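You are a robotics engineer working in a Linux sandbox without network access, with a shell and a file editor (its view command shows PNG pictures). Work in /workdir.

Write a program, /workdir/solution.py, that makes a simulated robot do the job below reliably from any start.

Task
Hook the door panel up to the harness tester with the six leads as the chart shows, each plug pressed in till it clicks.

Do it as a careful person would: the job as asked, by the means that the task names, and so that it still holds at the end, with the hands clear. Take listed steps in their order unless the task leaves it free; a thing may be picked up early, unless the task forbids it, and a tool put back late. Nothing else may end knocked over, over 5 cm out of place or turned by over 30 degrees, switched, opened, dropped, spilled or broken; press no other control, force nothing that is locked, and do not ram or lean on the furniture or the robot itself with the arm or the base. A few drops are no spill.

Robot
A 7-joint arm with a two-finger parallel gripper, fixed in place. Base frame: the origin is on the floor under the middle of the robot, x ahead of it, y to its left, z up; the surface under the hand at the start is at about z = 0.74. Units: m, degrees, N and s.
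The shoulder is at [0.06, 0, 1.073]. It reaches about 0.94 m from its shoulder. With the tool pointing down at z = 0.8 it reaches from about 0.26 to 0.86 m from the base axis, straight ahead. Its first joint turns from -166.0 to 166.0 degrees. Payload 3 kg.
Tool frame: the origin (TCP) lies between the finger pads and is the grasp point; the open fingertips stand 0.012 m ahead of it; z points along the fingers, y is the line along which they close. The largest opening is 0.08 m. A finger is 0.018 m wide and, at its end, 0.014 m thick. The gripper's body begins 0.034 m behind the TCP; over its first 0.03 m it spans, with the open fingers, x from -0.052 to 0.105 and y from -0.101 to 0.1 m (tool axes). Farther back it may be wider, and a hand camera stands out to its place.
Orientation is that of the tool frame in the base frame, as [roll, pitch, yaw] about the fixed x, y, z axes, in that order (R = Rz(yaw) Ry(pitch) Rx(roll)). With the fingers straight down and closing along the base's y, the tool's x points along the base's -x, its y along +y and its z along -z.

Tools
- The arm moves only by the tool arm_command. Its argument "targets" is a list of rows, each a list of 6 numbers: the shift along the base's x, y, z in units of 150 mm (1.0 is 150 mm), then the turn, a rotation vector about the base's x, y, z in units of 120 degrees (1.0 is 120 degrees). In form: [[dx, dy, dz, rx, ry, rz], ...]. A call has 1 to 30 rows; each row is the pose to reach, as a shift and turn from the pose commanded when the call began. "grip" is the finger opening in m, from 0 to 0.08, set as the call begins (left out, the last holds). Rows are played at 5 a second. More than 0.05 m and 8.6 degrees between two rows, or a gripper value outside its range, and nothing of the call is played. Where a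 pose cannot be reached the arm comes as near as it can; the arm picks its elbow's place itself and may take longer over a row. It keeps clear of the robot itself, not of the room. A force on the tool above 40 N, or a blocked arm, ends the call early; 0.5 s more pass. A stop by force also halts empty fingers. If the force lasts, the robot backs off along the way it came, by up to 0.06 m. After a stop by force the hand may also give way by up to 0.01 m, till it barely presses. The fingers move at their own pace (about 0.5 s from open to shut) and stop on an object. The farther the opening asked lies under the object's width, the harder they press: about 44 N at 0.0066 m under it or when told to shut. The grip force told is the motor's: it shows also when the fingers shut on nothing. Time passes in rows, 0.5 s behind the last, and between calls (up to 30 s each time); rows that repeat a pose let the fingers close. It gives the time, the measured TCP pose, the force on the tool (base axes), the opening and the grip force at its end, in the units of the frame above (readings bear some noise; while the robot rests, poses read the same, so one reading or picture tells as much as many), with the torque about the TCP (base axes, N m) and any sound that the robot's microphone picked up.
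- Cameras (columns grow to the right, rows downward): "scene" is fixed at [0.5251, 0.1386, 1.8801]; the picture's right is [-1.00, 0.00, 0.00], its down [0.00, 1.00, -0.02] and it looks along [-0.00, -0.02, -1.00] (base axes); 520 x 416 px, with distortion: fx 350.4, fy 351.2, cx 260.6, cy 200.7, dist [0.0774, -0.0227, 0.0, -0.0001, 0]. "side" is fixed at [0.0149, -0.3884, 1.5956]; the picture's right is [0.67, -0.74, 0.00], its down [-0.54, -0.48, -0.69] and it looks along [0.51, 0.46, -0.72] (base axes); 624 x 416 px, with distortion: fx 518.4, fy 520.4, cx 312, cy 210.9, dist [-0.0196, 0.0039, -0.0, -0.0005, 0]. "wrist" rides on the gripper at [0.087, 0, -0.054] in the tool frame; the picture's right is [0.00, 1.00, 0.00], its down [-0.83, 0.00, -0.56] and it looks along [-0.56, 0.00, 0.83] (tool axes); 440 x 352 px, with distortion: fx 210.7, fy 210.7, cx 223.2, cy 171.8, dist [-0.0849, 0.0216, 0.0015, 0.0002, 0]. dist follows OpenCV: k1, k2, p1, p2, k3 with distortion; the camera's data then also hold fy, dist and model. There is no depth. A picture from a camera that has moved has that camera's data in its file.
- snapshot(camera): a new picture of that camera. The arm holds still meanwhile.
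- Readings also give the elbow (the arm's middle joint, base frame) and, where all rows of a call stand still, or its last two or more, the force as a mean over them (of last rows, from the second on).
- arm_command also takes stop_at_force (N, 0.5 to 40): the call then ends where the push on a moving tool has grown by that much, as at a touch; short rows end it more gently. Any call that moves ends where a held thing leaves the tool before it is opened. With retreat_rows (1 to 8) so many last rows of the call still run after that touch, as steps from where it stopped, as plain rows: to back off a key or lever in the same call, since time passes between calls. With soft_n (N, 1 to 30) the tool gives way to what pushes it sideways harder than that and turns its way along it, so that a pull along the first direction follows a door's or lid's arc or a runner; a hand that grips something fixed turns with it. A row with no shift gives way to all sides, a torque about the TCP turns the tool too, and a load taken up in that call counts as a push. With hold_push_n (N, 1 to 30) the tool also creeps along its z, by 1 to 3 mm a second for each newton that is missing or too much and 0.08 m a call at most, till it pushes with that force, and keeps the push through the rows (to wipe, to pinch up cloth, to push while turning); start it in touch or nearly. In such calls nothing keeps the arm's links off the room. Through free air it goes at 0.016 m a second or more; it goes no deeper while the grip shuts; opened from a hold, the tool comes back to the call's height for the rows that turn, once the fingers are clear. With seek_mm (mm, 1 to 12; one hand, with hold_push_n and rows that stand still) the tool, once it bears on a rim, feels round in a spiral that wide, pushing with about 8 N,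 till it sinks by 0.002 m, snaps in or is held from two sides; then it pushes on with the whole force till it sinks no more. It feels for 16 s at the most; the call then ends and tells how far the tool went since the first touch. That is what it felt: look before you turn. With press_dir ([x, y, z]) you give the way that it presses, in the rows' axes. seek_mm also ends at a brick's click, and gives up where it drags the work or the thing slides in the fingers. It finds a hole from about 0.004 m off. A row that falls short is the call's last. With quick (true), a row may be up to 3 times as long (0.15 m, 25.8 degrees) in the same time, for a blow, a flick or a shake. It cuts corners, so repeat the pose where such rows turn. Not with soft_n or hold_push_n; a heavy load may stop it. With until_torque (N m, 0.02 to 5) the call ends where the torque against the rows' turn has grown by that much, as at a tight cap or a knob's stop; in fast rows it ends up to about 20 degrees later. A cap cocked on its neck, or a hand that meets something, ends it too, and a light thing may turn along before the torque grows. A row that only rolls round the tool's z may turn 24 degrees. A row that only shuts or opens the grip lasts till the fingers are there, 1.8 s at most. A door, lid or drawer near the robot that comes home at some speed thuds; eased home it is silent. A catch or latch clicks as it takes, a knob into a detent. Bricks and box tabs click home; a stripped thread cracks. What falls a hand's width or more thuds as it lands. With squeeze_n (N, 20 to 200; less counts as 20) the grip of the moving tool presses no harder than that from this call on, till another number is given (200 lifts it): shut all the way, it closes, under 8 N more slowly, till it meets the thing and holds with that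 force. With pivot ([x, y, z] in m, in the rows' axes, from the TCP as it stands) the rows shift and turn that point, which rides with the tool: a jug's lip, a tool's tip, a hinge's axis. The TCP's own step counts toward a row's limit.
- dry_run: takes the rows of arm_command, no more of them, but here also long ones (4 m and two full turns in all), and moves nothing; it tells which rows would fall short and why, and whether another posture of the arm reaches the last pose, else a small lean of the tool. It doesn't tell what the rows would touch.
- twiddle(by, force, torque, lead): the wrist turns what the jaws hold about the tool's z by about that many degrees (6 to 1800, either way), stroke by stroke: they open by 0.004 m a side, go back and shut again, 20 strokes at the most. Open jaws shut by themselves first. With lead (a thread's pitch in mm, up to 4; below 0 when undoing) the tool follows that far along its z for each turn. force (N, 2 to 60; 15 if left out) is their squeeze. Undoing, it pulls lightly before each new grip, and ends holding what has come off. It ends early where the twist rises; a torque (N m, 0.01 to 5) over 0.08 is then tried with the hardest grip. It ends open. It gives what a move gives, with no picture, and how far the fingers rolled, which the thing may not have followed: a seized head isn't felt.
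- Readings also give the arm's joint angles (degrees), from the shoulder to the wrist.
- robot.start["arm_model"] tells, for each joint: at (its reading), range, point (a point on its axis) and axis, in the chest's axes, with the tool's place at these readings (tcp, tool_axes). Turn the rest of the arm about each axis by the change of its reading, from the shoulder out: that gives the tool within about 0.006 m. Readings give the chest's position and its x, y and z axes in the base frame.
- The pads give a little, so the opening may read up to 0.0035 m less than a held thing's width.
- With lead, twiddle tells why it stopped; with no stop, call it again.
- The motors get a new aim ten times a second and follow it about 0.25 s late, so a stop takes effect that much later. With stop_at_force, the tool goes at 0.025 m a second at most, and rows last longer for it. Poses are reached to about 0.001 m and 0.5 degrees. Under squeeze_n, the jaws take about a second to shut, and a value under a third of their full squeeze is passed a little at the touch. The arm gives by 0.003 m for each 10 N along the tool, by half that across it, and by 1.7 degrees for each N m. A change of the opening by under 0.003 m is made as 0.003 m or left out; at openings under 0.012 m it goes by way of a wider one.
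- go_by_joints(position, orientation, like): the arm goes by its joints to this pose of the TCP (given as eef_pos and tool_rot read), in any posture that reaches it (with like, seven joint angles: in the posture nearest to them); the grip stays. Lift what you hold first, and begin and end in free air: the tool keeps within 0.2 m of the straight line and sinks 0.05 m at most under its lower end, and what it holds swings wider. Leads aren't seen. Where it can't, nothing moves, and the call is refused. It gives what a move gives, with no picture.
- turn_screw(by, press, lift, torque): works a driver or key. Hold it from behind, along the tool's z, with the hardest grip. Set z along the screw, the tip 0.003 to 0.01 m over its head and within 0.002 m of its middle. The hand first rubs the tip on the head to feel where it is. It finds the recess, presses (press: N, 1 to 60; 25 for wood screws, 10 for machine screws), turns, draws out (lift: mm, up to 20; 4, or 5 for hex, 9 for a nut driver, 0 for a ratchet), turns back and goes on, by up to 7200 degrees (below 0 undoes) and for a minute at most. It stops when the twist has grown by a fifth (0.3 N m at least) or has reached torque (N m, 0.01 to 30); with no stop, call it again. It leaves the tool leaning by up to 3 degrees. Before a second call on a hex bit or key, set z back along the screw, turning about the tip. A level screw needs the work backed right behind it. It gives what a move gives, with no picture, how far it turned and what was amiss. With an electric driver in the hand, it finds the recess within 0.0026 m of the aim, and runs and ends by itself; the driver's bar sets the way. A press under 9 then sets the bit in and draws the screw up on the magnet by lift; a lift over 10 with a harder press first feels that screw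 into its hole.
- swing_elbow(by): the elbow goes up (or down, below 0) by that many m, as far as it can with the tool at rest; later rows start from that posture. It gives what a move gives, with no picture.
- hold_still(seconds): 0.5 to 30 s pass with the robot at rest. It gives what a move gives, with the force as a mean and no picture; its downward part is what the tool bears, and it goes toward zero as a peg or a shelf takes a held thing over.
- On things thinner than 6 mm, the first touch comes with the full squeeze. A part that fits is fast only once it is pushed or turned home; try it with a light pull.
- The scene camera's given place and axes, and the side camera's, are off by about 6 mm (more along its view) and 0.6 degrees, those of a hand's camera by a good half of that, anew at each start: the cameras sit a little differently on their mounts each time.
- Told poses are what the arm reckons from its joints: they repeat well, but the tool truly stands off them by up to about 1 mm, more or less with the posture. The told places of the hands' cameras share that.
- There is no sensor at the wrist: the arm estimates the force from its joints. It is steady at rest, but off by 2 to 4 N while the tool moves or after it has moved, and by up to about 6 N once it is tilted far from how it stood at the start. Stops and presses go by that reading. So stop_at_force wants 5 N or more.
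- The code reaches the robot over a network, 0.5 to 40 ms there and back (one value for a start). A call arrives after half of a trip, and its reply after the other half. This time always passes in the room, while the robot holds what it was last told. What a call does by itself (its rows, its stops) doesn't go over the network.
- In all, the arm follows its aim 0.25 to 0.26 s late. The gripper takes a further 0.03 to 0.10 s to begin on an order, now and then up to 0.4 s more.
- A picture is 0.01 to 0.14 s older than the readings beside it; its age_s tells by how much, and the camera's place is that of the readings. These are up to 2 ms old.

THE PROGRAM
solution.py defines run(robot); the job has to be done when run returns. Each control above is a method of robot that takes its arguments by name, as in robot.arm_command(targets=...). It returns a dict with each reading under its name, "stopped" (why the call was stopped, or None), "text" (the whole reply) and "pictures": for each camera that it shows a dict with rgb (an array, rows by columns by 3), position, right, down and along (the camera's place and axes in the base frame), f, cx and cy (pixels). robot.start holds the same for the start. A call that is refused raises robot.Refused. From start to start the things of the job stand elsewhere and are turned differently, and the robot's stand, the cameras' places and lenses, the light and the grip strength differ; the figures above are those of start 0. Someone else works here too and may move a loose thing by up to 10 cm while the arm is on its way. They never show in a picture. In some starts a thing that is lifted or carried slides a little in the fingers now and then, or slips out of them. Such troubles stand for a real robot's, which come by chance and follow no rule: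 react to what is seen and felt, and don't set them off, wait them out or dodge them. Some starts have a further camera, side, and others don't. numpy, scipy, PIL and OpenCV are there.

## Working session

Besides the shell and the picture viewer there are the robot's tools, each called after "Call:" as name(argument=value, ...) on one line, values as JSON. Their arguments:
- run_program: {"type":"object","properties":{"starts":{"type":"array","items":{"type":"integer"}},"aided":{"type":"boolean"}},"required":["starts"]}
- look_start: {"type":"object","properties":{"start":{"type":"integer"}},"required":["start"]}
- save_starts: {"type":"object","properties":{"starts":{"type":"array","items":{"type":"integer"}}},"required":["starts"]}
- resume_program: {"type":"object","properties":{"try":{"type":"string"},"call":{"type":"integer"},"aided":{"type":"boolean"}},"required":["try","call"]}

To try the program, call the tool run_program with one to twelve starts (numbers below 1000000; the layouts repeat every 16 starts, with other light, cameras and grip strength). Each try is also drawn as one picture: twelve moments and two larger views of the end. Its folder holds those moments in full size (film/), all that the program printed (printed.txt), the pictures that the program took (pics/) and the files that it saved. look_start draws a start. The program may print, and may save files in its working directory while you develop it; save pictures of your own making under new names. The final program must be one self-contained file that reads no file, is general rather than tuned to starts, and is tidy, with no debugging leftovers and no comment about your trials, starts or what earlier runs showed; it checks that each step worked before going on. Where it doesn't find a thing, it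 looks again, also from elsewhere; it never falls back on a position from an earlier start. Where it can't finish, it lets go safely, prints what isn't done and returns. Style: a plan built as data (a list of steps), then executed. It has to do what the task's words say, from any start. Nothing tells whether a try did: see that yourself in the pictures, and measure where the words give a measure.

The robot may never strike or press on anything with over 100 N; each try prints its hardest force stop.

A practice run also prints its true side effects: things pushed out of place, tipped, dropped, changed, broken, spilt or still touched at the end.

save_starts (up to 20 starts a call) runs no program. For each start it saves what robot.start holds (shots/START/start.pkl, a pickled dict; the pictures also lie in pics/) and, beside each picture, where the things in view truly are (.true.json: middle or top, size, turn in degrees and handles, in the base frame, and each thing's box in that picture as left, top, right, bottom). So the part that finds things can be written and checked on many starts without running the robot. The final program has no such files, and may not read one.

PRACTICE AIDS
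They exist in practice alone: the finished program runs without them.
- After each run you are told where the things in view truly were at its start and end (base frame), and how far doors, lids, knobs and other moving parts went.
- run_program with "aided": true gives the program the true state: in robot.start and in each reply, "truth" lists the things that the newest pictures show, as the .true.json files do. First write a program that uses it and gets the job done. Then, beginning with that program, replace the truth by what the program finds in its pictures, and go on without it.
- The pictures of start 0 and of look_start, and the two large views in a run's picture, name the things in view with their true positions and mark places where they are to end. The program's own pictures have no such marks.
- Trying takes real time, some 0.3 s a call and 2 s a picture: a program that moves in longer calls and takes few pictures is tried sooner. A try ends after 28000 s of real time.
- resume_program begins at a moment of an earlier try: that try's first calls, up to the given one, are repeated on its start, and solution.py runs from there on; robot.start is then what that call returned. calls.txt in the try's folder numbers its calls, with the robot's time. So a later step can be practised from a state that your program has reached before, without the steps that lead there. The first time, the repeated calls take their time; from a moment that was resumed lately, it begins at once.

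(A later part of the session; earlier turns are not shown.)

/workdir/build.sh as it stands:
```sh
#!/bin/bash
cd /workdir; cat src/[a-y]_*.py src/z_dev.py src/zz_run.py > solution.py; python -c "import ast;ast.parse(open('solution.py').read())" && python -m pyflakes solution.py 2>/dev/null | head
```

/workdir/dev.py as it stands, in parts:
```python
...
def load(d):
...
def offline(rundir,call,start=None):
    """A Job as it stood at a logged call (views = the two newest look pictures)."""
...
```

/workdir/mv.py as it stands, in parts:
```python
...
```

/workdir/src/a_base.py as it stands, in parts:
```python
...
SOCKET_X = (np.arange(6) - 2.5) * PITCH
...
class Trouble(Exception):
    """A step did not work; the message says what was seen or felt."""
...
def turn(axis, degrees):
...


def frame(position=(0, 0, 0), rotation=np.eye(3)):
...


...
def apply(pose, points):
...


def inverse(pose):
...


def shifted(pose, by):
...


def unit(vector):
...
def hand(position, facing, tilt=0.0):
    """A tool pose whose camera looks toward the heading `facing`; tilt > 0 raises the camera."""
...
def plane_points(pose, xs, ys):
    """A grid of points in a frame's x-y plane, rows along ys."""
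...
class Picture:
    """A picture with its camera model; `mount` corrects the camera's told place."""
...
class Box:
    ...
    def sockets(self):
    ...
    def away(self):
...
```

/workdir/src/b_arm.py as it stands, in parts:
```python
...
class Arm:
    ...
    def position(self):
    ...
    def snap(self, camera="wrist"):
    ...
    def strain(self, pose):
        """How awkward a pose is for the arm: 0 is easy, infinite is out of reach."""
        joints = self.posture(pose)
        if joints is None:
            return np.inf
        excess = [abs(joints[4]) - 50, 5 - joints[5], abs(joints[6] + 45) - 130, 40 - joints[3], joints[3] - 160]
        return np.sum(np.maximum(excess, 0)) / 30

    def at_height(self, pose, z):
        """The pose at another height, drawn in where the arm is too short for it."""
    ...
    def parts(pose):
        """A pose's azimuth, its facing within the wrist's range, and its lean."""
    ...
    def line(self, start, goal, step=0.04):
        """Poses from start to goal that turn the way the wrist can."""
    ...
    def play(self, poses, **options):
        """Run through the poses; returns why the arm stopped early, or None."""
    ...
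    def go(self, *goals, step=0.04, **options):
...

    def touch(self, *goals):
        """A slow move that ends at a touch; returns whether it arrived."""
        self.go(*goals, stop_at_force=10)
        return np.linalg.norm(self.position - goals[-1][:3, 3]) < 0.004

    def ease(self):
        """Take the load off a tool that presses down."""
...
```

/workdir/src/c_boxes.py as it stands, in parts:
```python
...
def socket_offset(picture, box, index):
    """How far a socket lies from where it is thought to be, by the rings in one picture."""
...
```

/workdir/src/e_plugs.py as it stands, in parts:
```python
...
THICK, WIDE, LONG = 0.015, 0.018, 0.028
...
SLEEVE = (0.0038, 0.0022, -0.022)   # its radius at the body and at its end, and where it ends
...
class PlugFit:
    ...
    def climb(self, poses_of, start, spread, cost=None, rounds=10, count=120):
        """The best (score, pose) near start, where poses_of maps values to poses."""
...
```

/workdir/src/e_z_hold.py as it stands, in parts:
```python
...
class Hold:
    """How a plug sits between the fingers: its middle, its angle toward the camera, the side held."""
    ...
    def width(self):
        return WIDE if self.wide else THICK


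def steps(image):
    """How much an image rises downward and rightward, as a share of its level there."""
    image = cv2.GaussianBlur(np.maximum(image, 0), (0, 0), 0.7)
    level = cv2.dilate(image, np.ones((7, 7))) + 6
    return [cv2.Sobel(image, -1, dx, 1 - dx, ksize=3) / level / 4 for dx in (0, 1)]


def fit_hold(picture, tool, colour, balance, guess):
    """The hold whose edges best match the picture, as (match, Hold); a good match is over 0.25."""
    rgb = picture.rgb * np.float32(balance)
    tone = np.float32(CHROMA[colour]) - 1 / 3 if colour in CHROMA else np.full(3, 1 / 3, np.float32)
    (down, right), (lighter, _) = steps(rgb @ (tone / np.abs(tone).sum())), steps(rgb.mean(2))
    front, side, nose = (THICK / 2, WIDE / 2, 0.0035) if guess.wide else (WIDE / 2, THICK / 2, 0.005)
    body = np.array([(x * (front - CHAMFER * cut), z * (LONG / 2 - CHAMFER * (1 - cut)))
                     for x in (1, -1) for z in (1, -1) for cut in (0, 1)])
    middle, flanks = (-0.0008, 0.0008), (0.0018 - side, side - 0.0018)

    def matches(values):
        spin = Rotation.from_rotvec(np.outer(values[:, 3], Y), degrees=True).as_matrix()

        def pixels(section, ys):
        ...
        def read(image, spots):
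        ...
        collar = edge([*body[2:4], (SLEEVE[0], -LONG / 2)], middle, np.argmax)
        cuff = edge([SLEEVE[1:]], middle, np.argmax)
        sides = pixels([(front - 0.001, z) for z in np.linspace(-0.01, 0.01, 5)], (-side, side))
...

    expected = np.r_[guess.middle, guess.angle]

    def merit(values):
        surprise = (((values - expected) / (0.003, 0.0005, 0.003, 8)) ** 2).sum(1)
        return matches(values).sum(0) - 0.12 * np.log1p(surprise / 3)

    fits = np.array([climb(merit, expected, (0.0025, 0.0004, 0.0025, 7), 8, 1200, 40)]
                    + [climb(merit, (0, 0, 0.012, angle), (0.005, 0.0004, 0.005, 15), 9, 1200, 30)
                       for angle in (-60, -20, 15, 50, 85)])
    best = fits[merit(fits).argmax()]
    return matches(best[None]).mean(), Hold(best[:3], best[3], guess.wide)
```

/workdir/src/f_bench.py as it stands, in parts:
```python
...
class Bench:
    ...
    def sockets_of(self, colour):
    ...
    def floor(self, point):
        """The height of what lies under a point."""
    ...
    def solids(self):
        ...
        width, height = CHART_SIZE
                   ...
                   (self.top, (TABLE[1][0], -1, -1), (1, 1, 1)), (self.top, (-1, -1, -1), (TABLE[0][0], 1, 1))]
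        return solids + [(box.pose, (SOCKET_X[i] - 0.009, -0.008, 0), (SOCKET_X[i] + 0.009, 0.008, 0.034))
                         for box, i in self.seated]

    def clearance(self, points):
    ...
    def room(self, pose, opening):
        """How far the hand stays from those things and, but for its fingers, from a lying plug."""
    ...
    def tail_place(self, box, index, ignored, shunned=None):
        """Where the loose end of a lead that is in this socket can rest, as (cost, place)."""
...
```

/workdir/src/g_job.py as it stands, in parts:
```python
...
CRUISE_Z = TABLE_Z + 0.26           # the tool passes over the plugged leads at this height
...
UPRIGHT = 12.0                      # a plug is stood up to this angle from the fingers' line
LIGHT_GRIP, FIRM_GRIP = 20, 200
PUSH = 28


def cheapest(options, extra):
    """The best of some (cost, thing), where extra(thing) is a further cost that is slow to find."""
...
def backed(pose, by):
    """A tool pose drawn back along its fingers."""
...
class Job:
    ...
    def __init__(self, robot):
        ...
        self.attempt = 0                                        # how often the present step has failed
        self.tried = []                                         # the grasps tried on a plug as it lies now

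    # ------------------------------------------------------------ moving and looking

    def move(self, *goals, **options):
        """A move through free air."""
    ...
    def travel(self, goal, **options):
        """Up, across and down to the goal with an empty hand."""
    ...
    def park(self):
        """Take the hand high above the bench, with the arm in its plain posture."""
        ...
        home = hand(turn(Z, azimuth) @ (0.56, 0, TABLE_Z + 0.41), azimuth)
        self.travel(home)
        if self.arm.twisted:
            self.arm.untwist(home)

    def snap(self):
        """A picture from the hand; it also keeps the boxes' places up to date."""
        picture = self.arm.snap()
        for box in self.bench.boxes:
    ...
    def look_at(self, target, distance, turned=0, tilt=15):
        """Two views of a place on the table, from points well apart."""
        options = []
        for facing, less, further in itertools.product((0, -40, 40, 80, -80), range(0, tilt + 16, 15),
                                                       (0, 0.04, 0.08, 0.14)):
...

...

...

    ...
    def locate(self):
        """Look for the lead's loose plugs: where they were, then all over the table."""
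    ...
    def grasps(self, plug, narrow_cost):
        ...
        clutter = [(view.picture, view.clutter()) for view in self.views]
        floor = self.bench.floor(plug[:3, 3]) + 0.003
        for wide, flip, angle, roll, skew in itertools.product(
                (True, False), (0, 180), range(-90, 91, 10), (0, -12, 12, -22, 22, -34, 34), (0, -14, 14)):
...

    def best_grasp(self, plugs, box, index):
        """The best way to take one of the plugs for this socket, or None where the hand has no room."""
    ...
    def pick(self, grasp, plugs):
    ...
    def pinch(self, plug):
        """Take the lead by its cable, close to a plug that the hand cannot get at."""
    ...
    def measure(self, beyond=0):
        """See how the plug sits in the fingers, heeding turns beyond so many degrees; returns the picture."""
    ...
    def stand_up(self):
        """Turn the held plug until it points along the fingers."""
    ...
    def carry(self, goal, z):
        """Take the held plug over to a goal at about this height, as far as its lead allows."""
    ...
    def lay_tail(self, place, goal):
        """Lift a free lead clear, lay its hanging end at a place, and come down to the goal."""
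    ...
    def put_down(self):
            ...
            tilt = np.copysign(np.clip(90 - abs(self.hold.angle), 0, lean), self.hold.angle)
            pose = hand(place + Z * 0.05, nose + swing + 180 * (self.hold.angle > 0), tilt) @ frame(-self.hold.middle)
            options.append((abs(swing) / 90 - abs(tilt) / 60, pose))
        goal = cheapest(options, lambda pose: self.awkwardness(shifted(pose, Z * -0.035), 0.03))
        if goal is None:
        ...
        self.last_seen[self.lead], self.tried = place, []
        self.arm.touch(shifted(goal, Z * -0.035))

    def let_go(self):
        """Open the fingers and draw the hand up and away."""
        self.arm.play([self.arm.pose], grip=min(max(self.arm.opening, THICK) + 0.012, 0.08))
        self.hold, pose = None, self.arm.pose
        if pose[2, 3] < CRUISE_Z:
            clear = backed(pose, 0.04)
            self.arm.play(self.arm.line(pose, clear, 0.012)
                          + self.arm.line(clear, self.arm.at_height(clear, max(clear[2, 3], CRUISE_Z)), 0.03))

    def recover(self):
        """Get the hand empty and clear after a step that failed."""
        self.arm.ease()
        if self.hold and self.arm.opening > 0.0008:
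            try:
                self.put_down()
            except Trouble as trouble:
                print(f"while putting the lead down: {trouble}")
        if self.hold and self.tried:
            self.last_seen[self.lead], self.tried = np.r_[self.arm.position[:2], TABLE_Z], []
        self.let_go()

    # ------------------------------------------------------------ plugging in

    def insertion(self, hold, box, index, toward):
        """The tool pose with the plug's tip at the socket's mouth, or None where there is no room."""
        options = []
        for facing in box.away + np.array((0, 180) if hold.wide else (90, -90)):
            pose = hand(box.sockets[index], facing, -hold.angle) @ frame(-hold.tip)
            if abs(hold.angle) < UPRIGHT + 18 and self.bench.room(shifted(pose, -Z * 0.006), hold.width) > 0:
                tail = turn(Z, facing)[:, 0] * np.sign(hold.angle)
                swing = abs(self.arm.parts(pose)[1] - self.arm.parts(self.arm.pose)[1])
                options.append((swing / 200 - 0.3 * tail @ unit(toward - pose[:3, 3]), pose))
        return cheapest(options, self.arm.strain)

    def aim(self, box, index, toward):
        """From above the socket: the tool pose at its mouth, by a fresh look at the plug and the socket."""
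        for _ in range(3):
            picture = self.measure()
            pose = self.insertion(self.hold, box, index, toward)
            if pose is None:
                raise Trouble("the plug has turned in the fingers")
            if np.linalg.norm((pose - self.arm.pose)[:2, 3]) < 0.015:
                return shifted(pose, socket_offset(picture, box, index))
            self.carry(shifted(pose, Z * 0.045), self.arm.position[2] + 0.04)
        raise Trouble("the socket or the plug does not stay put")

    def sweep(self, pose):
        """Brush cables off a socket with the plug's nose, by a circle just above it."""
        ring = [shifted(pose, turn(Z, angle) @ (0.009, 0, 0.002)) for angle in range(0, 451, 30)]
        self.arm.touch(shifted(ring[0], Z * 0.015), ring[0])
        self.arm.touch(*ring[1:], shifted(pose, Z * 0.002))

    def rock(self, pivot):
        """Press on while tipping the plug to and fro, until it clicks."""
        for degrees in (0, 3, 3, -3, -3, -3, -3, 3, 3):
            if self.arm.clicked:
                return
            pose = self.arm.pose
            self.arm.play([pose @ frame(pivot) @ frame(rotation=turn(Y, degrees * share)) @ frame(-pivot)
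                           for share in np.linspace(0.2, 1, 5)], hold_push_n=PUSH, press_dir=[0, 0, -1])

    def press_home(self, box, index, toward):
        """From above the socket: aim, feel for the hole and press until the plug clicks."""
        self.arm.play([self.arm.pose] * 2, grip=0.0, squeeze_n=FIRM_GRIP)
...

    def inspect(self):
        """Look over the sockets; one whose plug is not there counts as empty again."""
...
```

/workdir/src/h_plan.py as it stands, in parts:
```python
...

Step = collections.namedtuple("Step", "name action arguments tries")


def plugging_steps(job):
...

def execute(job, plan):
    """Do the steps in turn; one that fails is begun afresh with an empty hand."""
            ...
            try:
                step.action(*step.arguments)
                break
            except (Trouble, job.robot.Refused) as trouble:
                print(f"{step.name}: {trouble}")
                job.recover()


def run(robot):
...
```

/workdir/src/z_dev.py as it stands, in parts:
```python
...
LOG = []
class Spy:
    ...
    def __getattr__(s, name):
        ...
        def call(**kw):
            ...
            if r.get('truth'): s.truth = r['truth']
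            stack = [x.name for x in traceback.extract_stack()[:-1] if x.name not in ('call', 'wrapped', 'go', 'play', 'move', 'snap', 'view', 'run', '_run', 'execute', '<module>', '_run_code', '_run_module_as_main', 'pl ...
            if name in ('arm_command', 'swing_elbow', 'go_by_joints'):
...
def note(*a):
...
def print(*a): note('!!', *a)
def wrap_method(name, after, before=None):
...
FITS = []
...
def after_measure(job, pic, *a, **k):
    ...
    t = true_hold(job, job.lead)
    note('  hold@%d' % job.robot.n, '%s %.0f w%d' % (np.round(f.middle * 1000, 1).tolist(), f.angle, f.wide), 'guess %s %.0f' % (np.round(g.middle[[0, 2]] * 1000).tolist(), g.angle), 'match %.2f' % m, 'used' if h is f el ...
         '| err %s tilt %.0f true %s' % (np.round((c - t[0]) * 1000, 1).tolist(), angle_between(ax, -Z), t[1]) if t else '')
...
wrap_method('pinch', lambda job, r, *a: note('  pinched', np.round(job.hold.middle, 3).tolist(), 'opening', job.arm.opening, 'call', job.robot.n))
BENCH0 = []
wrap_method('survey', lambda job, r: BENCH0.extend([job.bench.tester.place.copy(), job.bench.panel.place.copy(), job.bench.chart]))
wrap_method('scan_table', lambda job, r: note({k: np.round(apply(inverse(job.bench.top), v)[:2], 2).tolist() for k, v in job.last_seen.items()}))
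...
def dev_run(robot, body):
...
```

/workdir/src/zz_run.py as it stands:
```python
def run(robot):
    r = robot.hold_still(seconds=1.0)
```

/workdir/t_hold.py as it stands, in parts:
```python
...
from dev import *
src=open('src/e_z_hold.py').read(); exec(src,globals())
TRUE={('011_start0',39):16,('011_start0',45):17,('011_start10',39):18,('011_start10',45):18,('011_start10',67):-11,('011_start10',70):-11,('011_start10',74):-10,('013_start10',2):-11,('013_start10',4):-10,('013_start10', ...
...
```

```bash
cd /workdir && for s in 22 24 25; do echo START $s; n=$(grep -n "fell short" runs/017_start$s/notes.txt | head -1 | cut -d: -f1); c=$(head -n $n runs/017_start$s/notes.txt | grep -o "call [0-9]*" | tail -1 | cut -d' ' -f2); python mv.py 017_start$s $((c-8)) $((c+9)) | cut -c1-140; done
```

```text
START 22
336 press_home n3 [-0.03, -0.012, 0.088] r0.48 f-az -2 lean 22 o17.3 F [0, 2, 1] q [108, 22, -38, 144, 107, 4, -79]  
337 press_home/sweep/touch n2 [-0.022, -0.007, 0.07] r0.48 f-az -1 lean 21 o17.3 F [0, 1, 1] q [107, 26, -39, 142, 110, 6, -82]  
338 press_home/sweep/touch n16 [-0.029, -0.012, 0.069] r0.48 f-az -2 lean 22 o17.3 F [0, 0, 1] q [108, 26, -39, 142, 113, 7, -84]  
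339 press_home/touch n1 [-0.028, -0.013, 0.07] r0.48 f-az -2 lean 22 o17.3 F [0, 1, 0] q [108, 26, -39, 142, 113, 7, -84]  
340 press_home n5 [-0.028, -0.014, 0.058] r0.48 f-az -2 lean 25 o17.3 F [1, 2, 4] q [113, 31, -44, 142, 127, 11, -94] stopped in row 5: it s
341 press_home/rock n5 [-0.028, -0.014, 0.058] r0.48 f-az -2 lean 25 o17.3 F [1, 1, 28] q [114, 31, -45, 142, 128, 11, -95]  
342 press_home/rock n5 [-0.028, -0.012, 0.057] r0.48 f-az -2 lean 22 o17.3 F [-2, -2, 27] q [109, 29, -40, 141, 119, 9, -88]  snap
343 let_go n1 [-0.028, -0.012, 0.057] r0.48 f-az -2 lean 22 o29.3 F [0, 0, 0] q [109, 29, -40, 141, 119, 9, -88]  
344 let_go n10 [-0.028, -0.027, 0.252] r0.46 f-az -2 lean 22 o29.3 F [0, 0, 0] q [-41, 4, 102, 130, 162, -31, -152]  
345 park/travel n9 [-0.028, -0.027, 0.269] r0.46 f-az -2 lean 22 o29.3 F [0, 1, -1] q [-62, 5, 122, 129, 164, -33, -154]  
346 recover/let_go n1 [-0.028, -0.027, 0.269] r0.46 f-az -2 lean 22 o41.3 F [0, 1, 0] q [-62, 5, 122, 129, 164, -33, -154]  
347 park/travel n9 [-0.028, -0.028, 0.271] r0.46 f-az -2 lean 23 o41.3 F [-1, 0, -1] q [-67, 5, 128, 129, 163, -33, -153]  
348 recover/let_go n1 [-0.028, -0.028, 0.272] r0.46 f-az -2 lean 23 o53.2 F [-1, 0, -1] q [-67, 5, 128, 129, 163, -33, -153]  
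349 park/travel n10 [-0.028, -0.028, 0.275] r0.46 f-az -2 lean 23 o53.2 F [1, 0, -1] q [-67, 6, 128, 129, 162, -33, -152]  
350 recover/let_go n1 [-0.028, -0.028, 0.275] r0.46 f-az -2 lean 23 o65.3 F [0, 1, 0] q [-67, 6, 129, 130, 161, -33, -151]  
351 park/travel n10 [-0.028, -0.028, 0.278] r0.46 f-az -2 lean 23 o65.3 F [1, 2, 0] q [-75, 6, 135, 129, 164, -33, -154]  
352 recover/let_go n1 [-0.028, -0.028, 0.278] r0.46 f-az -2 lean 23 o77.2 F [1, 2, 0] q [-75, 6, 135, 129, 164, -33, -154]  
353 park/travel n10 [-0.028, -0.028, 0.281] r0.46 f-az -2 lean 24 o77.2 F [1, 1, 0] q [-75, 7, 136, 130, 162, -33, -153]  
START 24
418 stand_up n16 [0.188, 0.099, 0.092] r0.59 f-az -77 lean 0 o17.6 F [3, -4, 0] q [63, 24, -25, 129, 19, 30, 68]  
419 stand_up n4 [0.2, 0.1, 0.132] r0.59 f-az -76 lean 0 o17.5 F [-1, 1, 0] q [63, 19, -28, 129, 15, 35, 69]  
421 carry n22 [0.028, -0.012, 0.113] r0.46 f-az -5 lean 20 o17.5 F [0, 1, 1] q [75, 8, -30, 156, -63, -4, 65]  
422 press_home n2 [0.028, -0.012, 0.114] r0.46 f-az -5 lean 20 o17.3 F [-1, 0, 1] q [74, 8, -30, 156, -62, -4, 64]  
424 press_home n3 [0.028, -0.013, 0.089] r0.46 f-az -4 lean 20 o17.3 F [-2, 1, -1] q [103, 24, -59, 152, -72, -18, 80]  
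425 press_home/touch n1 [0.028, -0.012, 0.071] r0.46 f-az -5 lean 21 o17.3 F [-1, 0, 1] q [105, 31, -59, 152, -64, -25, 76]  
426 press_home n5 [0.028, -0.013, 0.057] r0.46 f-az -5 lean 23 o17.3 F [0, -1, 1] q [108, 38, -60, 154, -53, -33, 71] stopped in row 5: it s
427 let_go n1 [0.028, -0.013, 0.057] r0.46 f-az -5 lean 23 o29.2 F [-1, -1, 1] q [108, 38, -60, 154, -53, -33, 71]  
428 let_go n10 [0.028, -0.028, 0.149] r0.45 f-az -5 lean 23 o29.2 F [-2, 0, -2] q [162, 5, -117, 162, -58, -5, 61]  
429 inspect/look_at/travel n11 [0.028, -0.028, 0.15] r0.45 f-az -5 lean 23 o79.9 F [-1, 0, 0] q [165, 5, -120, 162, -58, -5, 60]  
430 recover/let_go n1 [0.028, -0.028, 0.15] r0.45 f-az -5 lean 23 o79.9 F [-1, -1, 0] q [165, 5, -120, 162, -58, -5, 60]  
431 recover/let_go n7 [0.028, -0.028, 0.15] r0.45 f-az -5 lean 23 o79.9 F [-1, 0, 0] q [165, 5, -120, 162, -58, -5, 60]  
432 inspect/look_at/travel n11 [0.028, -0.028, 0.15] r0.45 f-az -5 lean 23 o79.9 F [-1, 0, 0] q [165, 5, -120, 162, -58, -5, 60]  
433 recover/let_go n1 [0.028, -0.028, 0.15] r0.45 f-az -5 lean 23 o79.9 F [-1, 0, 0] q [165, 5, -120, 162, -58, -5, 60]  
434 recover/let_go n7 [0.028, -0.028, 0.151] r0.45 f-az -5 lean 24 o79.9 F [-1, 1, -1] q [163, 6, -118, 162, -58, -6, 61]  
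435 park/travel n13 [0.029, -0.028, 0.151] r0.45 f-az -5 lean 24 o79.9 F [-1, 1, -1] q [163, 6, -118, 162, -58, -6, 61]  
START 25
384 stand_up n23 [0.185, 0.1, 0.092] r0.53 f-az -85 lean 0 o17.7 F [-1, -6, 0] q [20, 16, -27, 143, 17, 24, 72]  
385 stand_up n4 [0.199, 0.1, 0.132] r0.53 f-az -83 lean 0 o17.7 F [0, 0, -2] q [21, 9, -31, 143, 10, 30, 75]  
387 carry n22 [0.028, -0.009, 0.109] r0.43 f-az -14 lean 22 o17.7 F [1, 1, 1] q [10, 4, -9, 155, -115, 1, 118]  
388 press_home n2 [0.028, -0.009, 0.11] r0.43 f-az -14 lean 22 o17.3 F [2, -1, 0] q [10, 3, -9, 155, -114, 1, 118]  
390 press_home n3 [0.028, -0.01, 0.085] r0.43 f-az -14 lean 24 o17.3 F [1, 1, 2] q [-82, 38, 77, 160, -117, 36, 101]  
391 press_home/touch n1 [0.029, -0.011, 0.067] r0.43 f-az -14 lean 24 o17.3 F [0, 0, 2] q [-78, 41, 72, 159, -121, 38, 103]  
392 press_home n5 [0.028, -0.011, 0.054] r0.43 f-az -13 lean 26 o17.3 F [1, 1, 3] q [-76, 44, 69, 159, -128, 40, 106] stopped in row 5: it s
393 let_go n1 [0.028, -0.011, 0.054] r0.43 f-az -13 lean 26 o29.4 F [1, 1, 0] q [-76, 44, 69, 159, -128, 40, 106]  
394 let_go n10 [0.029, -0.028, 0.118] r0.41 f-az -14 lean 26 o29.4 F [0, 0, 0] q [-98, 14, 98, 162, -116, 14, 113]  
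395 inspect/look_at/travel n13 [0.029, -0.028, 0.119] r0.41 f-az -14 lean 26 o80.1 F [0, 1, -1] q [-98, 14, 98, 162, -116, 14, 113]  
396 recover/let_go n1 [0.029, -0.028, 0.119] r0.41 f-az -14 lean 26 o80.1 F [0, 1, -1] q [-98, 14, 98, 162, -116, 14, 113]  
397 recover/let_go n8 [0.029, -0.028, 0.119] r0.41 f-az -14 lean 26 o80.1 F [0, 0, -1] q [-98, 14, 98, 162, -116, 14, 113]  
398 inspect/look_at/travel n13 [0.029, -0.028, 0.119] r0.41 f-az -14 lean 26 o80.1 F [0, 1, 0] q [-98, 14, 98, 162, -116, 14, 113]  
399 recover/let_go n1 [0.029, -0.028, 0.119] r0.41 f-az -14 lean 26 o80.1 F [0, 0, 0] q [-98, 14, 98, 162, -116, 14, 113]  
400 recover/let_go n8 [0.029, -0.028, 0.119] r0.41 f-az -14 lean 26 o80.1 F [0, 1, 0] q [-98, 14, 98, 162, -116, 14, 113]  
401 park/travel n15 [0.029, -0.028, 0.119] r0.41 f-az -14 lean 26 o80.1 F [0, 0, 0] q [-98, 14, 98, 162, -116, 14, 113]  
```

```bash
cd /workdir && cat t_press.py; python t_press.py 017 2>&1 | tail -50 | cut -c1-150
```

```text
from dev import *
def overlap(h):
    f=(THICK if h.wide else WIDE)/2-0.001
    x,z=np.meshgrid(np.arange(-0.0085,0.009,0.001),np.arange(-0.0085,0.012,0.001))
    p=apply(inverse(frame(h.middle,turn(Y,h.angle))),np.stack([x,0*x,z],-1))
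    return int(((abs(p[...,0])<f)&(abs(p[...,2])<0.013)).sum())
rows=[]
for d in sorted(glob.glob('runs/%s*'%sys.argv[1])):
    if d.endswith('27'): continue
    L=pickle.load(open(d+'/log.pkl','rb'))['log']
    for i,e in enumerate(L):
        if e['kind']=='state': tag=e['tag']; places=e['places']
        if e['kind']=='hold': h=Hold(*e['hold'])
        if e['kind']=='move' and 'seek_mm' in e['kw']:
            seq=[e]
            for f in L[i+1:]:
                if f['kind']=='move' and f['stack'][-1]=='rock': seq.append(f)
                else: break
            r=e['r']; pose=frame(r['eef_pos'],Rotation.from_euler('xyz',r['tool_rot'],degrees=True).as_matrix())
            depth=(places[tag[1]=='panel'][2]-apply(pose,h.tip)[2])*1000
            click='snap' in str(seq[-1]['r'].get('heard'))
            rows.append((overlap(h),len(seq)-1 if click else -1,depth,d[-2:],e['n'],tag[0][0]+tag[1][0].upper()+str(tag[2]+1),h,seq[-1]['r']['opening'],r.get('the tool went since the first touch',[0,0,0])))
rows.sort(key=lambda r:r[0]); A=np.array([r[:3] for r in rows])
for lo,hi in ((0,30),(30,50),(50,70),(70,90),(90,120),(120,400)):
    m=(A[:,0]>=lo)&(A[:,0]<hi); print(lo,hi,'n',m.sum(),'direct',(A[m,1]==0).sum(),'rocks',np.bincount(A[m&(A[:,1]>0),1].astype(int),minlength=10)[1:],'fail',(A[m,1]<0).sum())
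for r in rows:
    if r[1]<0: print(r[3],r[4],r[5],'ov',r[0],np.round(r[6].middle[[0,2]]*1000),round(r[6].angle),'w%d'%r[6].wide,'depth %.1f'%r[2],'open %.1f'%(r[7]*1000),np.round(np.array(r[8])*1000,1))
print('depth before rock',np.round(np.sort(A[A[:,1]>0,2]),1))
0 30 n 21 direct 9 rocks [2 1 1 0 0 0 0 0 0] fail 8
30 50 n 35 direct 14 rocks [ 1 11  2  0  0  0  0  0  0] fail 7
50 70 n 40 direct 23 rocks [2 6 2 0 0 0 0 0 0] fail 7
70 90 n 32 direct 26 rocks [1 1 1 0 0 0 0 0 0] fail 3
90 120 n 12 direct 10 rocks [1 0 0 0 0 0 0 0 0] fail 1
120 400 n 19 direct 10 rocks [0 2 0 1 0 2 0 0 0] fail 4
18 290 gP6 ov 0 [-16.  21.] 7 w1 depth 4.7 open 0.0 [ 0.8 -5.1 -3.7]
19 316 rT2 ov 6 [-14.  21.] 11 w0 depth 21.8 open 3.0 [  0.7  -3.5 -25.6]
23 47 wP5 ov 6 [-11.  21.] 17 w1 depth 3.0 open 17.2 [ 0.1 -1.  -1. ]
21 76 wT3 ov 7 [-14.  20.] 7 w0 depth 9.0 open 0.0 [-2.9  1.7 -9. ]
19 390 rT2 ov 10 [-14.  12.] 14 w1 depth 6.4 open 16.7 [ 1.6  1.2 -5. ]
17 177 rP1 ov 16 [-13.  10.] 25 w1 depth 6.3 open 0.0 [ 3.  -1.7 -4. ]
24 48 wP5 ov 23 [-10.  15.] 25 w1 depth 5.3 open 16.7 [ 0.5  0.2 -2.7]
19 257 rT2 ov 24 [-12.  12.] 16 w1 depth 6.8 open 16.7 [ 1.6  1.5 -5.5]
22 256 gT5 ov 32 [-9. 16.] 19 w1 depth -0.2 open 17.3 [ 4.9 -5.8 -3.2]
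19 373 rT2 ov 33 [-10.  15.] 16 w1 depth 6.3 open 17.1 [ 0.9  1.4 -6.7]
19 240 rT2 ov 35 [-9. 16.] 19 w1 depth 5.5 open 17.1 [  2.    3.5 -10.3]
19 198 rT2 ov 42 [-8. 17.] 16 w1 depth 8.8 open 17.1 [ 13.2   7.6 -14.5]
19 356 rT2 ov 45 [-8. 17.] 16 w1 depth 6.4 open 17.1 [  0.5   1.3 -10. ]
19 547 yT1 ov 48 [-8. 16.] 20 w1 depth 1.0 open 17.1 [-6.   0.8 -4.3]
25 184 rT2 ov 49 [-8. 15.] 18 w1 depth 6.3 open 17.2 [ 1.  -1.6 -5. ]
16 265 gP6 ov 50 [-7. 18.] 16 w1 depth 6.6 open 17.2 [ 2.1  0.2 -5.7]
17 160 rP1 ov 54 [-9. 14.] 19 w1 depth 7.0 open 16.9 [ 1.6 -1.4 -5.6]
18 146 bT4 ov 58 [-9. 13.] 17 w1 depth 6.5 open 17.2 [ 0.7  0.1 -4.6]
26 190 rP1 ov 62 [-8. 14.] 16 w1 depth 6.3 open 17.0 [ 1.7 -0.2 -5.5]
22 320 yP3 ov 65 [-7. 15.] 18 w1 depth 5.9 open 17.3 [ 2.   0.3 -4.8]
18 163 bT4 ov 66 [-9. 11.] 18 w1 depth 5.8 open 17.2 [ 1.3  0.4 -4.6]
18 129 bT4 ov 68 [-7. 14.] 16 w1 depth 6.9 open 17.2 [ 1.4  1.1 -5.5]
26 148 bT4 ov 79 [ 2. 17.] -20 w1 depth 12.4 open 17.0 [ 5.  -0.3 -8.2]
19 445 rT2 ov 84 [-8. 13.] 24 w0 depth 7.3 open 14.4 [ 1.  -0.8 -6.1]
19 428 rT2 ov 87 [-8. 13.] 24 w0 depth 6.2 open 14.4 [ -1.   -1.2 -10.6]
18 460 oP4 ov 91 [-6. 13.] 13 w1 depth -0.7 open 17.2 [-1.5 -5.4 -3.4]
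17 292 rT2 ov 124 [-6. 12.] 22 w0 depth -0.3 open 14.1 [ 5.4  0.5 -3. ]
24 65 wP5 ov 136 [-9.  4.] 5 w1 depth 11.0 open 0.0 [  2.7  -1.  -13.2]
20 74 wT3 ov 149 [ 6. 10.] 4 w1 depth 1.6 open 17.2 [-3.1 -2.2 -5.9]
22 80 wT3 ov 226 [0. 8.] 7 w1 depth -0.7 open 17.3 [-1.3 -4.3 -5.1]
depth before rock [3.5 4.1 5.5 5.6 5.7 6.3 6.4 6.4 6.6 6.7 6.7 6.7 6.7 6.8 6.8 6.9 7.3 7.4 7.5 7.7 7.9 7.9 8.  8.1 8.2 8.4 8.5 8.5 8.7 8.7 8.8 8.9 9. 
```

```bash
cd /workdir && cp -r src src_v2 && python - <<'EOF'
def sub(path, old, new, count=1):
    s=open(path).read()
    assert s.count(old)>=1, (path, old[:60])
    assert count!=1 or s.count(old)==1, ('many', path, old[:60])
    open(path,'w').write(s.replace(old,new))

# ---- arm
sub('src/b_arm.py', '''        excess = [abs(joints[4]) - 50, 5 - joints[5], abs(joints[6] + 45) - 130, 40 - joints[3], joints[3] - 160]
        return np.sum(np.maximum(excess, 0)) / 30
''', '''        excess = [abs(joints[4]) - 50, abs(joints[6] + 45) - 140, 40 - joints[3], joints[3] - 148, 20 - joints[5]]
        return np.maximum(excess, 0) @ (1, 1, 1, 2.5, 2.5) / 30
''')
sub('src/b_arm.py', '''    def touch(self, *goals):
        """A slow move that ends at a touch; returns whether it arrived."""
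        self.go(*goals, stop_at_force=10)
        return np.linalg.norm(self.position - goals[-1][:3, 3]) < 0.004
''', '''    def touch(self, *goals, step=0.04, force=10):
        """A slow move that ends at a touch; returns whether it arrived."""
        self.go(*goals, step=step, stop_at_force=force)
        return np.linalg.norm(self.position - goals[-1][:3, 3]) < 0.004

    def press(self, force, rows=5, **options):
        """Push straight down from where the tool stands."""
        self.play([self.pose] * rows, hold_push_n=force, press_dir=[0, 0, -1], **options)
''')

# ---- hold
sub('src/e_z_hold.py', '''        return WIDE if self.wide else THICK

''', '''        return WIDE if self.wide else THICK

    @property
    def overlap(self):
        """How much of the plug's side lies on a pad, in square millimetres."""
        pad = plane_points(frame(rotation=turn(X, 90)), np.arange(-0.0085, 0.009, 0.001), np.arange(-0.0085, 0.012, 0.001))
        x, _, z = np.abs(apply(inverse(frame(self.middle, turn(Y, self.angle))), pad)).T
        return np.sum((x < (THICK + WIDE - self.width) / 2 - 0.001) & (z < LONG / 2 - 0.001))

''')
sub('src/e_z_hold.py', '''def fit_hold(picture, tool, colour, balance, guess):
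    """The hold whose edges best match the picture, as (match, Hold); a good match is over 0.25."""
''', '''def edge_matcher(picture, tool, colour, balance, wide):
    """A function that tells how well each edge of a plug shows, for rows of (middle, angle) in the tool's frame."""
''')
sub('src/e_z_hold.py', "if guess.wide else (WIDE", "if wide else (WIDE")
sub('src/e_z_hold.py', '''    expected = np.r_[guess.middle, guess.angle]
''', '''    return matches


def fit_hold(picture, tool, colour, balance, guess):
    """The hold whose edges best match the picture, as (match, Hold); a good match is over 0.25."""
    matches, expected = edge_matcher(picture, tool, colour, balance, guess.wide), np.r_[guess.middle, guess.angle]
''')
open('src/e_z_hold.py','a').write('''

def fit_rise(picture, seat, colour, balance, wide):
    """How far a plug stands above its seat, a frame amid the plug when it is home, as (match, rise)."""
    matches = edge_matcher(picture, seat, colour, balance, wide)

    def merit(values):
        return matches(values)[1:].sum(0) - 0.1 * ((values / (0.0004, 0.0008, 0.02, 2)) ** 2).sum(1)

    best = climb(merit, (0, 0, -0.002, 0), (0.0005, 0.0008, 0.003, 2), 6, 800, 30)
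    return matches(best[None])[1:].mean(), -best[2]
''')

# ---- bench
sub('src/f_bench.py', '''        return solids + [(box.pose, (SOCKET_X[i] - 0.009, -0.008, 0), (SOCKET_X[i] + 0.009, 0.008, 0.034))
                         for box, i in self.seated]
''', '''        return solids + [(box.pose, (SOCKET_X[i] - x, -y, 0), (SOCKET_X[i] + x, y, top)) for box, i in self.seated
                         for x, y, top in ((WIDE / 2, THICK / 2, LONG), (SLEEVE[1], SLEEVE[1], LONG / 2 - SLEEVE[2]))]
''')

# ---- job
g='src/g_job.py'
sub(g, '''PUSH = 28
''', '''PUSH = 28
FINGERTIP = 0.012                   # ahead of the tool's origin
PROUD = 0.0013                      # a plug that stands higher than this is not home
''')
sub(g, '''        self.tried = []                                         # the grasps tried on a plug as it lies now
''', '''        self.tried = []                                         # the grasps tried on a plug as it lies now
        self.entered = set()                                    # the sockets where a loose plug may be standing
''')
sub(g, '''        self.travel(home)
        if self.arm.twisted:
''', '''        try:
            self.travel(home)
        except Trouble:
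            if self.arm.state["stopped"] or not self.arm.twisted:
                raise
        if self.arm.twisted:
''')
sub(g, '''self.bench.floor(plug[:3, 3]) + 0.003
''', '''self.bench.floor(plug[:3, 3]) + 0.002
''')
sub(g, '''            pose = hand(place + Z * 0.05, nose + swing + 180 * (self.hold.angle > 0), tilt) @ frame(-self.hold.middle)
            options.append((abs(swing) / 90 - abs(tilt) / 60, pose))
''', '''            facing, cost = nose + swing + 180 * (self.hold.angle > 0), abs(swing) / 90 - abs(tilt) / 60
            if topple:
                facing, tilt, cost = nose + swing, -self.hold.angle, abs(abs(swing) - 90) / 30
            options.append((cost, hand(place + Z * (0.05 + 0.011 * topple), facing, tilt) @ frame(-self.hold.middle)))
''')
sub(g, '''        options = []
        for swing, lean in itertools''', '''        topple, options = not self.hold.wide and abs(self.hold.angle) < 35, []
        for swing, lean in itertools''')
sub(g, '''        self.arm.touch(shifted(goal, Z * -0.035))

    def let_go(self):
        """Open the fingers and draw the hand up and away."""
        self.arm.play([self.arm.pose], grip=min(max(self.arm.opening, THICK) + 0.012, 0.08))
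        self.hold, pose = None, self.arm.pose
        if pose[2, 3] < CRUISE_Z:
            clear = backed(pose, 0.04)
            self.arm.play(self.arm.line(pose, clear, 0.012)
                          + self.arm.line(clear, self.arm.at_height(clear, max(clear[2, 3], CRUISE_Z)), 0.03))
''', '''        self.arm.touch(shifted(goal, Z * -0.035))
        if topple:
            self.release()
            way = self.arm.pose[:3, 1] * -np.sign(self.arm.pose[:3, 1] @ turn(Z, nose)[:, 0])
            self.arm.touch(shifted(self.arm.pose, way * 0.025))

    def release(self):
        """Open the fingers a little."""
        if self.arm.opening < WIDE + 0.003 or self.hold:
            self.arm.play([self.arm.pose], grip=max(self.arm.opening, THICK) + 0.012)
        self.hold = None

    def let_go(self):
        """Open the fingers, draw the hand back and raise it upright."""
        self.release()
        pose = self.arm.pose
        if pose[2, 3] < CRUISE_Z:
            clear = backed(pose, 0.04)
            high = self.arm.at_height(hand(clear[:3, 3], self.arm.parts(pose)[1]), max(clear[2, 3], CRUISE_Z))
            self.arm.play(self.arm.line(pose, clear, 0.012) + self.arm.line(clear, high, 0.03))
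''')
sub(g, '''        self.let_go()

    # ------------------------------------------------------------ plugging in
''', '''        self.let_go()
        if self.arm.twisted:
            self.park()

    # ------------------------------------------------------------ plugging in
''')
s=open(g).read()
a=s.index('    def insertion(self'); b=s.index('    def inspect(self')
s=s[:a]+'''    def insertion(self, hold, box, index, toward):
        """The tool pose with the plug's tip at the socket's mouth, or None where there is no room."""
        options, near = [], np.linalg.norm(self.arm.position - box.sockets[index]) < 0.11
        for facing in box.away + np.array((0, 180) if hold.wide else (90, -90)):
            pose = hand(box.sockets[index], facing, -hold.angle) @ frame(-hold.tip)
            if abs(hold.angle) < UPRIGHT + 18 and self.bench.room(shifted(pose, -Z * 0.005), hold.width) > 0:
                tail = turn(Z, facing)[:, 0] * np.sign(hold.angle)
                swing = abs(self.arm.parts(pose)[1] - self.arm.parts(self.arm.pose)[1])
                options.append((swing / (30 if near else 250) - 0.3 * tail @ unit(toward - pose[:3, 3]), pose))
        return cheapest(options, self.arm.strain)

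    def fetch(self, box, index):
        """Take a loose plug of the lead, stand it up and bring it over the socket."""
        plugs = self.locate()
        grasp = None if self.tried and self.attempt % 3 == 2 else self.best_grasp(plugs, box, index)
        if grasp is None:
            self.pinch(plugs[0])
            raise Trouble("the plug has to be laid elsewhere first")
        self.pick(grasp, plugs)
        toward = self.slack_side(box, index)
        for enough in (UPRIGHT + 10, UPRIGHT + 16, UPRIGHT + 16):
            if abs(self.hold.angle) > enough:
                self.stand_up()
        pose = self.insertion(self.hold, box, index, toward)
        if pose is None or self.hold.overlap < 25:
            raise Trouble("held like this, the plug cannot go into its socket")
        if self.bench.sockets_of(self.lead):
            self.carry(shifted(pose, Z * 0.045), CRUISE_Z - 0.02)
        else:
            self.last_seen[self.lead] = toward
            self.lay_tail(toward + unit(toward - box.sockets[index]) * (0.02, 0.02, 0), shifted(pose, Z * 0.045))

    def slack_side(self, box, index):
        """Where the lead runs to from this socket: its plugged end, or a resting place for its loose one."""
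        anchor = self.bench.anchor(self.lead)
        return self.bench.tail_place(box, index, [self.lead])[1] if anchor is None else anchor

    def aim(self, box, index):
        """From above the socket: the tool pose at its mouth, by a fresh look at the plug and the socket."""
        for _ in range(3):
            picture = self.measure()
            pose = self.insertion(self.hold, box, index, self.slack_side(box, index))
            if pose is None:
                raise Trouble("the plug has turned in the fingers")
            if np.linalg.norm((pose - self.arm.pose)[:2, 3]) < 0.015:
                return shifted(pose, socket_offset(picture, box, index))
            self.carry(shifted(pose, Z * 0.045), self.arm.position[2] + 0.04)
        raise Trouble("the socket or the plug does not stay put")

    def sweep(self, pose):
        """Brush cables away from a socket with the plug's nose, by a spiral just above it."""
        spiral = [shifted(pose, turn(Z, angle) @ (min(0.003 + angle / 40000, 0.013), 0, 0.0015))
                  for angle in range(0, 781, 30)]
        self.arm.touch(*spiral)
        self.arm.touch(shifted(self.arm.pose, Z * 0.005), shifted(pose, Z * 0.006))

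    def enter(self, box, index):
        """From above the socket: aim, feel for the hole and press the plug's nose into it."""
        self.arm.play([self.arm.pose] * 2, grip=0.0, squeeze_n=FIRM_GRIP)
        for _ in range(3):
            pose = self.aim(box, index)
            self.move(shifted(pose, Z * 0.035), shifted(pose, Z * 0.02), step=0.015)
            if (box, index) in self.entered:
                self.sweep(pose)
            self.entered.add((box, index))
            self.arm.clicked = False
            self.arm.touch(shifted(pose, Z * 0.002))
            self.arm.press(PUSH, seek_mm=4)
            if self.arm.clicked or pose[2, 3] - self.arm.position[2] > 0.0045:
                return
            self.arm.ease()
            self.move(shifted(self.arm.pose, Z * 0.015), shifted(pose, Z * 0.045), step=0.01)
        raise Trouble("the plug did not go into its socket")

    def over(self, box, index, height):
        """The upright tool pose nearest the present one that is square to a socket, its fingertips this high."""
        facing = box.away + 90 * np.round((self.arm.parts(self.arm.pose)[1] - box.away) / 90)
        return hand(box.sockets[index] + Z * (height + FINGERTIP), facing)

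    def looks_home(self, box, index):
        """Whether the plug between the open fingers is seen to sit right down on its socket."""
        picture, seat = self.snap(), self.over(box, index, LONG / 2 - FINGERTIP)
        wide = abs(seat[:3, 1] @ box.pose[:3, 0]) > 0.7
        match, rise = fit_rise(picture, shifted(seat, socket_offset(picture, box, index)), self.lead, self.balance, wide)
        return match > 0.2 and rise < PROUD

    def feel_rise(self, box, index):
        """Come down lightly on the shoulders of a plug in this socket; how high it stands, or None for no plug."""
        if self.arm.touch(self.over(box, index, LONG - 0.008), step=0.001, force=5):
            return None
        return self.arm.position[2] - self.over(box, index, LONG)[2, 3]

    def thumb(self, box, index):
        """Press on the shoulders of a plug that stands in this socket; how high it stands then, or None for no plug."""
        self.move(self.over(box, index, LONG + 0.014), step=0.01)
        self.arm.play([self.arm.pose] * 2, grip=0.0095)
        rise = self.feel_rise(box, index)
        for _ in range(2):
            if rise is None or (rise < PROUD and self.arm.clicked):
                break
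            self.arm.press(PUSH, rows=8)
            self.move(shifted(self.arm.pose, Z * 0.005))
            rise = self.feel_rise(box, index)
        self.move(shifted(self.arm.pose, Z * 0.004))
        self.release()
        return rise

    def draw_out(self, box, index):
        """Take hold of the plug that stands in this socket and lift it out."""
        hold = Hold((-0.002, 0, 0.009), UPRIGHT, True)
        pose = self.insertion(hold, box, index, self.slack_side(box, index))
        if pose is None or not self.arm.touch(shifted(pose, Z * 0.015), shifted(pose, Z * -0.007)):
            raise Trouble("something was in the way")
        self.arm.play([self.arm.pose], grip=0.0, squeeze_n=FIRM_GRIP)
        self.hold = hold
        self.move(shifted(pose, Z * 0.01), shifted(pose, Z * 0.045), step=0.005)

    def plug_in(self, colour, box, index):
        """Get a plug of this lead into the socket, pressed right home."""
        self.lead, rise = colour, None
        if self.arm.twisted:
            self.park()
        if (box, index) in self.entered:
            self.come_over(box, index)
            rise = self.thumb(box, index)
            if rise is not None and rise > PROUD:
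                self.draw_out(box, index)
        if rise is None:
            self.fetch(box, index)
        if self.hold:
            self.enter(box, index)
            self.release()
            home = self.arm.clicked and self.looks_home(box, index)
            rise = self.thumb(box, index)
            if rise is None or rise > PROUD:
                raise Trouble("the plug has not gone home")
        self.bench.seated[box, index] = colour
        self.bench.litter.pop(colour, None)
        self.let_go()

    def come_over(self, box, index):
        """Bring the empty hand over a socket, after a look that tells where its box stands now."""
        self.look_at(box.sockets[index], 0.3)
        pose = cheapest([(0, hand(box.sockets[index] + Z * 0.09, box.away + turned)) for turned in (0, 180)], self.arm.strain)
        if pose is None:
            raise Trouble("the socket is out of reach")
        self.travel(pose, grip=0.03)

'''+s[b:]
open(g,'w').write(s)

# ---- plan
h='src/h_plan.py'
sub(h, '''            try:
                step.action(*step.arguments)
                break
            except (Trouble, job.robot.Refused) as trouble:
                print(f"{step.name}: {trouble}")
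                job.recover()
''', '''            if succeeds(job, step.name, step.action, *step.arguments):
                break
            succeeds(job, "get the hand clear", job.recover)
            if job.arm.state["clock"] > PATIENCE:
                return
''')
sub(h, '''def execute(job, plan):''', '''def succeeds(job, name, action, *arguments):
    try:
        action(*arguments)
    except (Trouble, job.robot.Refused) as trouble:
        print(f"{name}: {trouble}")
        return False
    return True


def execute(job, plan):''')
sub(h, '''Step = collections.namedtuple("Step", "name action arguments tries")
''', '''Step = collections.namedtuple("Step", "name action arguments tries")
PATIENCE = 2400                     # s; after this a step that fails is not begun again
''')

# ---- dev
d='src/z_dev.py'
sub(d, "'_run_module_as_main', 'plug_in')", "'_run_module_as_main', 'plug_in', 'succeeds', 'dev_run', 'press')")
sub(d, "BENCH0 = []\n", '''def true_z(job, box, index):
    return [round((t['centre'][2] - (0.809 if box.name == 'tester' else 0.783)) * 1000) for t in job.robot.truth or [] if t['name'].endswith('plug') and np.linalg.norm(np.array(t['centre']) - box.sockets[index]) < 0.025]
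_fit_rise = fit_rise
def fit_rise(picture, seat, colour, balance, wide):
    r = _fit_rise(picture, seat, colour, balance, wide); FITS.append(r); LOG.append(dict(kind='rise', seat=seat, colour=colour, wide=wide, fit=r)); return r
wrap_method('looks_home', lambda job, r, box, index: note('  looks@%d' % job.robot.n, r, 'match %.2f rise %.1f' % (FITS[-1][0], FITS[-1][1] * 1000), 'true', true_z(job, box, index)))
wrap_method('feel_rise', lambda job, r, box, index: note('  felt@%d' % job.robot.n, r if r is None else round(r * 1000, 1)))
wrap_method('draw_out', lambda job, r, box, index: note('  drawn out@%d' % job.robot.n))
BENCH0 = []
''')
sub(d, "'%s %.0f w%d' % (np.round(f.middle * 1000, 1).tolist(), f.angle, f.wide)", "'%s %.0f w%d ov%d' % (np.round(f.middle * 1000, 1).tolist(), f.angle, f.wide, f.overlap)")
open('src/zz_run.py','w').write("def run(robot): dev_run(robot, _run)\n")
EOF
./build.sh; python - <<'EOF'
import sys; sys.path.insert(0,'/workdir')
from dev import *
D=pickle.load(open('runs/019_start16/log.pkl','rb'))
job,_=offline('017_start16',326); box=job.bench.tester
for e in D['log']:
    if e['kind']=='pic' and e['cam']=='wrist' and e['n']<=333:
        p=Picture(e['pic'],D['corr'])
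        for i,c in ((4,'green'),):
            seat=hand(box.sockets[i]+Z*LONG/2,box.away); off=socket_offset(p,box,i)
            print(e['n'],c,off,fit_rise(p,shifted(seat,off),c,D['balance'],True))
# strain of insertion poses
for k in (16,22,24,25):
    job,D=offline('017_start%d'%k,100); out=[]
    for b in job.bench.boxes:
        for i in (0,2,5):
            h=Hold((-0.007,0,0.014),18,True)
            out.append('%s%d r%.2f %.1f/%.1f'%(b.name[0],i+1,np.hypot(*b.sockets[i][:2]),*[job.arm.strain(hand(b.sockets[i],b.away+f,-18)@frame(-h.tip)) for f in (0,180)]))
    print(k,' | '.join(out))
EOF
```

```text
327 green [0. 0. 0.] (np.float32(0.23493584), np.float64(-0.0003743136652041032))
329 green [0. 0. 0.] (np.float32(0.23580594), np.float64(-0.0003945442512869164))
331 green [0. 0. 0.] (np.float32(0.25561765), np.float64(-0.00035573444662320957))
333 green [0. 0. 0.] (np.float32(0.25473714), np.float64(-0.0004298940672598016))
16 t1 r0.64 0.9/0.0 | t3 r0.60 1.5/0.0 | t6 r0.58 1.8/0.0 | p1 r0.57 1.2/0.0 | p3 r0.52 2.5/0.0 | p6 r0.47 4.4/0.0
22 t1 r0.58 1.4/0.0 | t3 r0.57 1.7/0.0 | t6 r0.60 1.5/0.2 | p1 r0.51 2.4/0.0 | p3 r0.49 3.4/0.0 | p6 r0.51 3.0/0.1
24 t1 r0.61 1.0/0.0 | t3 r0.58 1.5/0.0 | t6 r0.58 1.7/0.0 | p1 r0.52 1.8/0.0 | p3 r0.48 3.1/0.0 | p6 r0.48 3.8/0.0
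25 t1 r0.59 1.1/0.0 | t3 r0.55 1.9/0.0 | t6 r0.53 2.8/0.0 | p1 r0.50 2.1/0.0 | p3 r0.45 4.1/0.0 | p6 r0.43 inf/0.0
```

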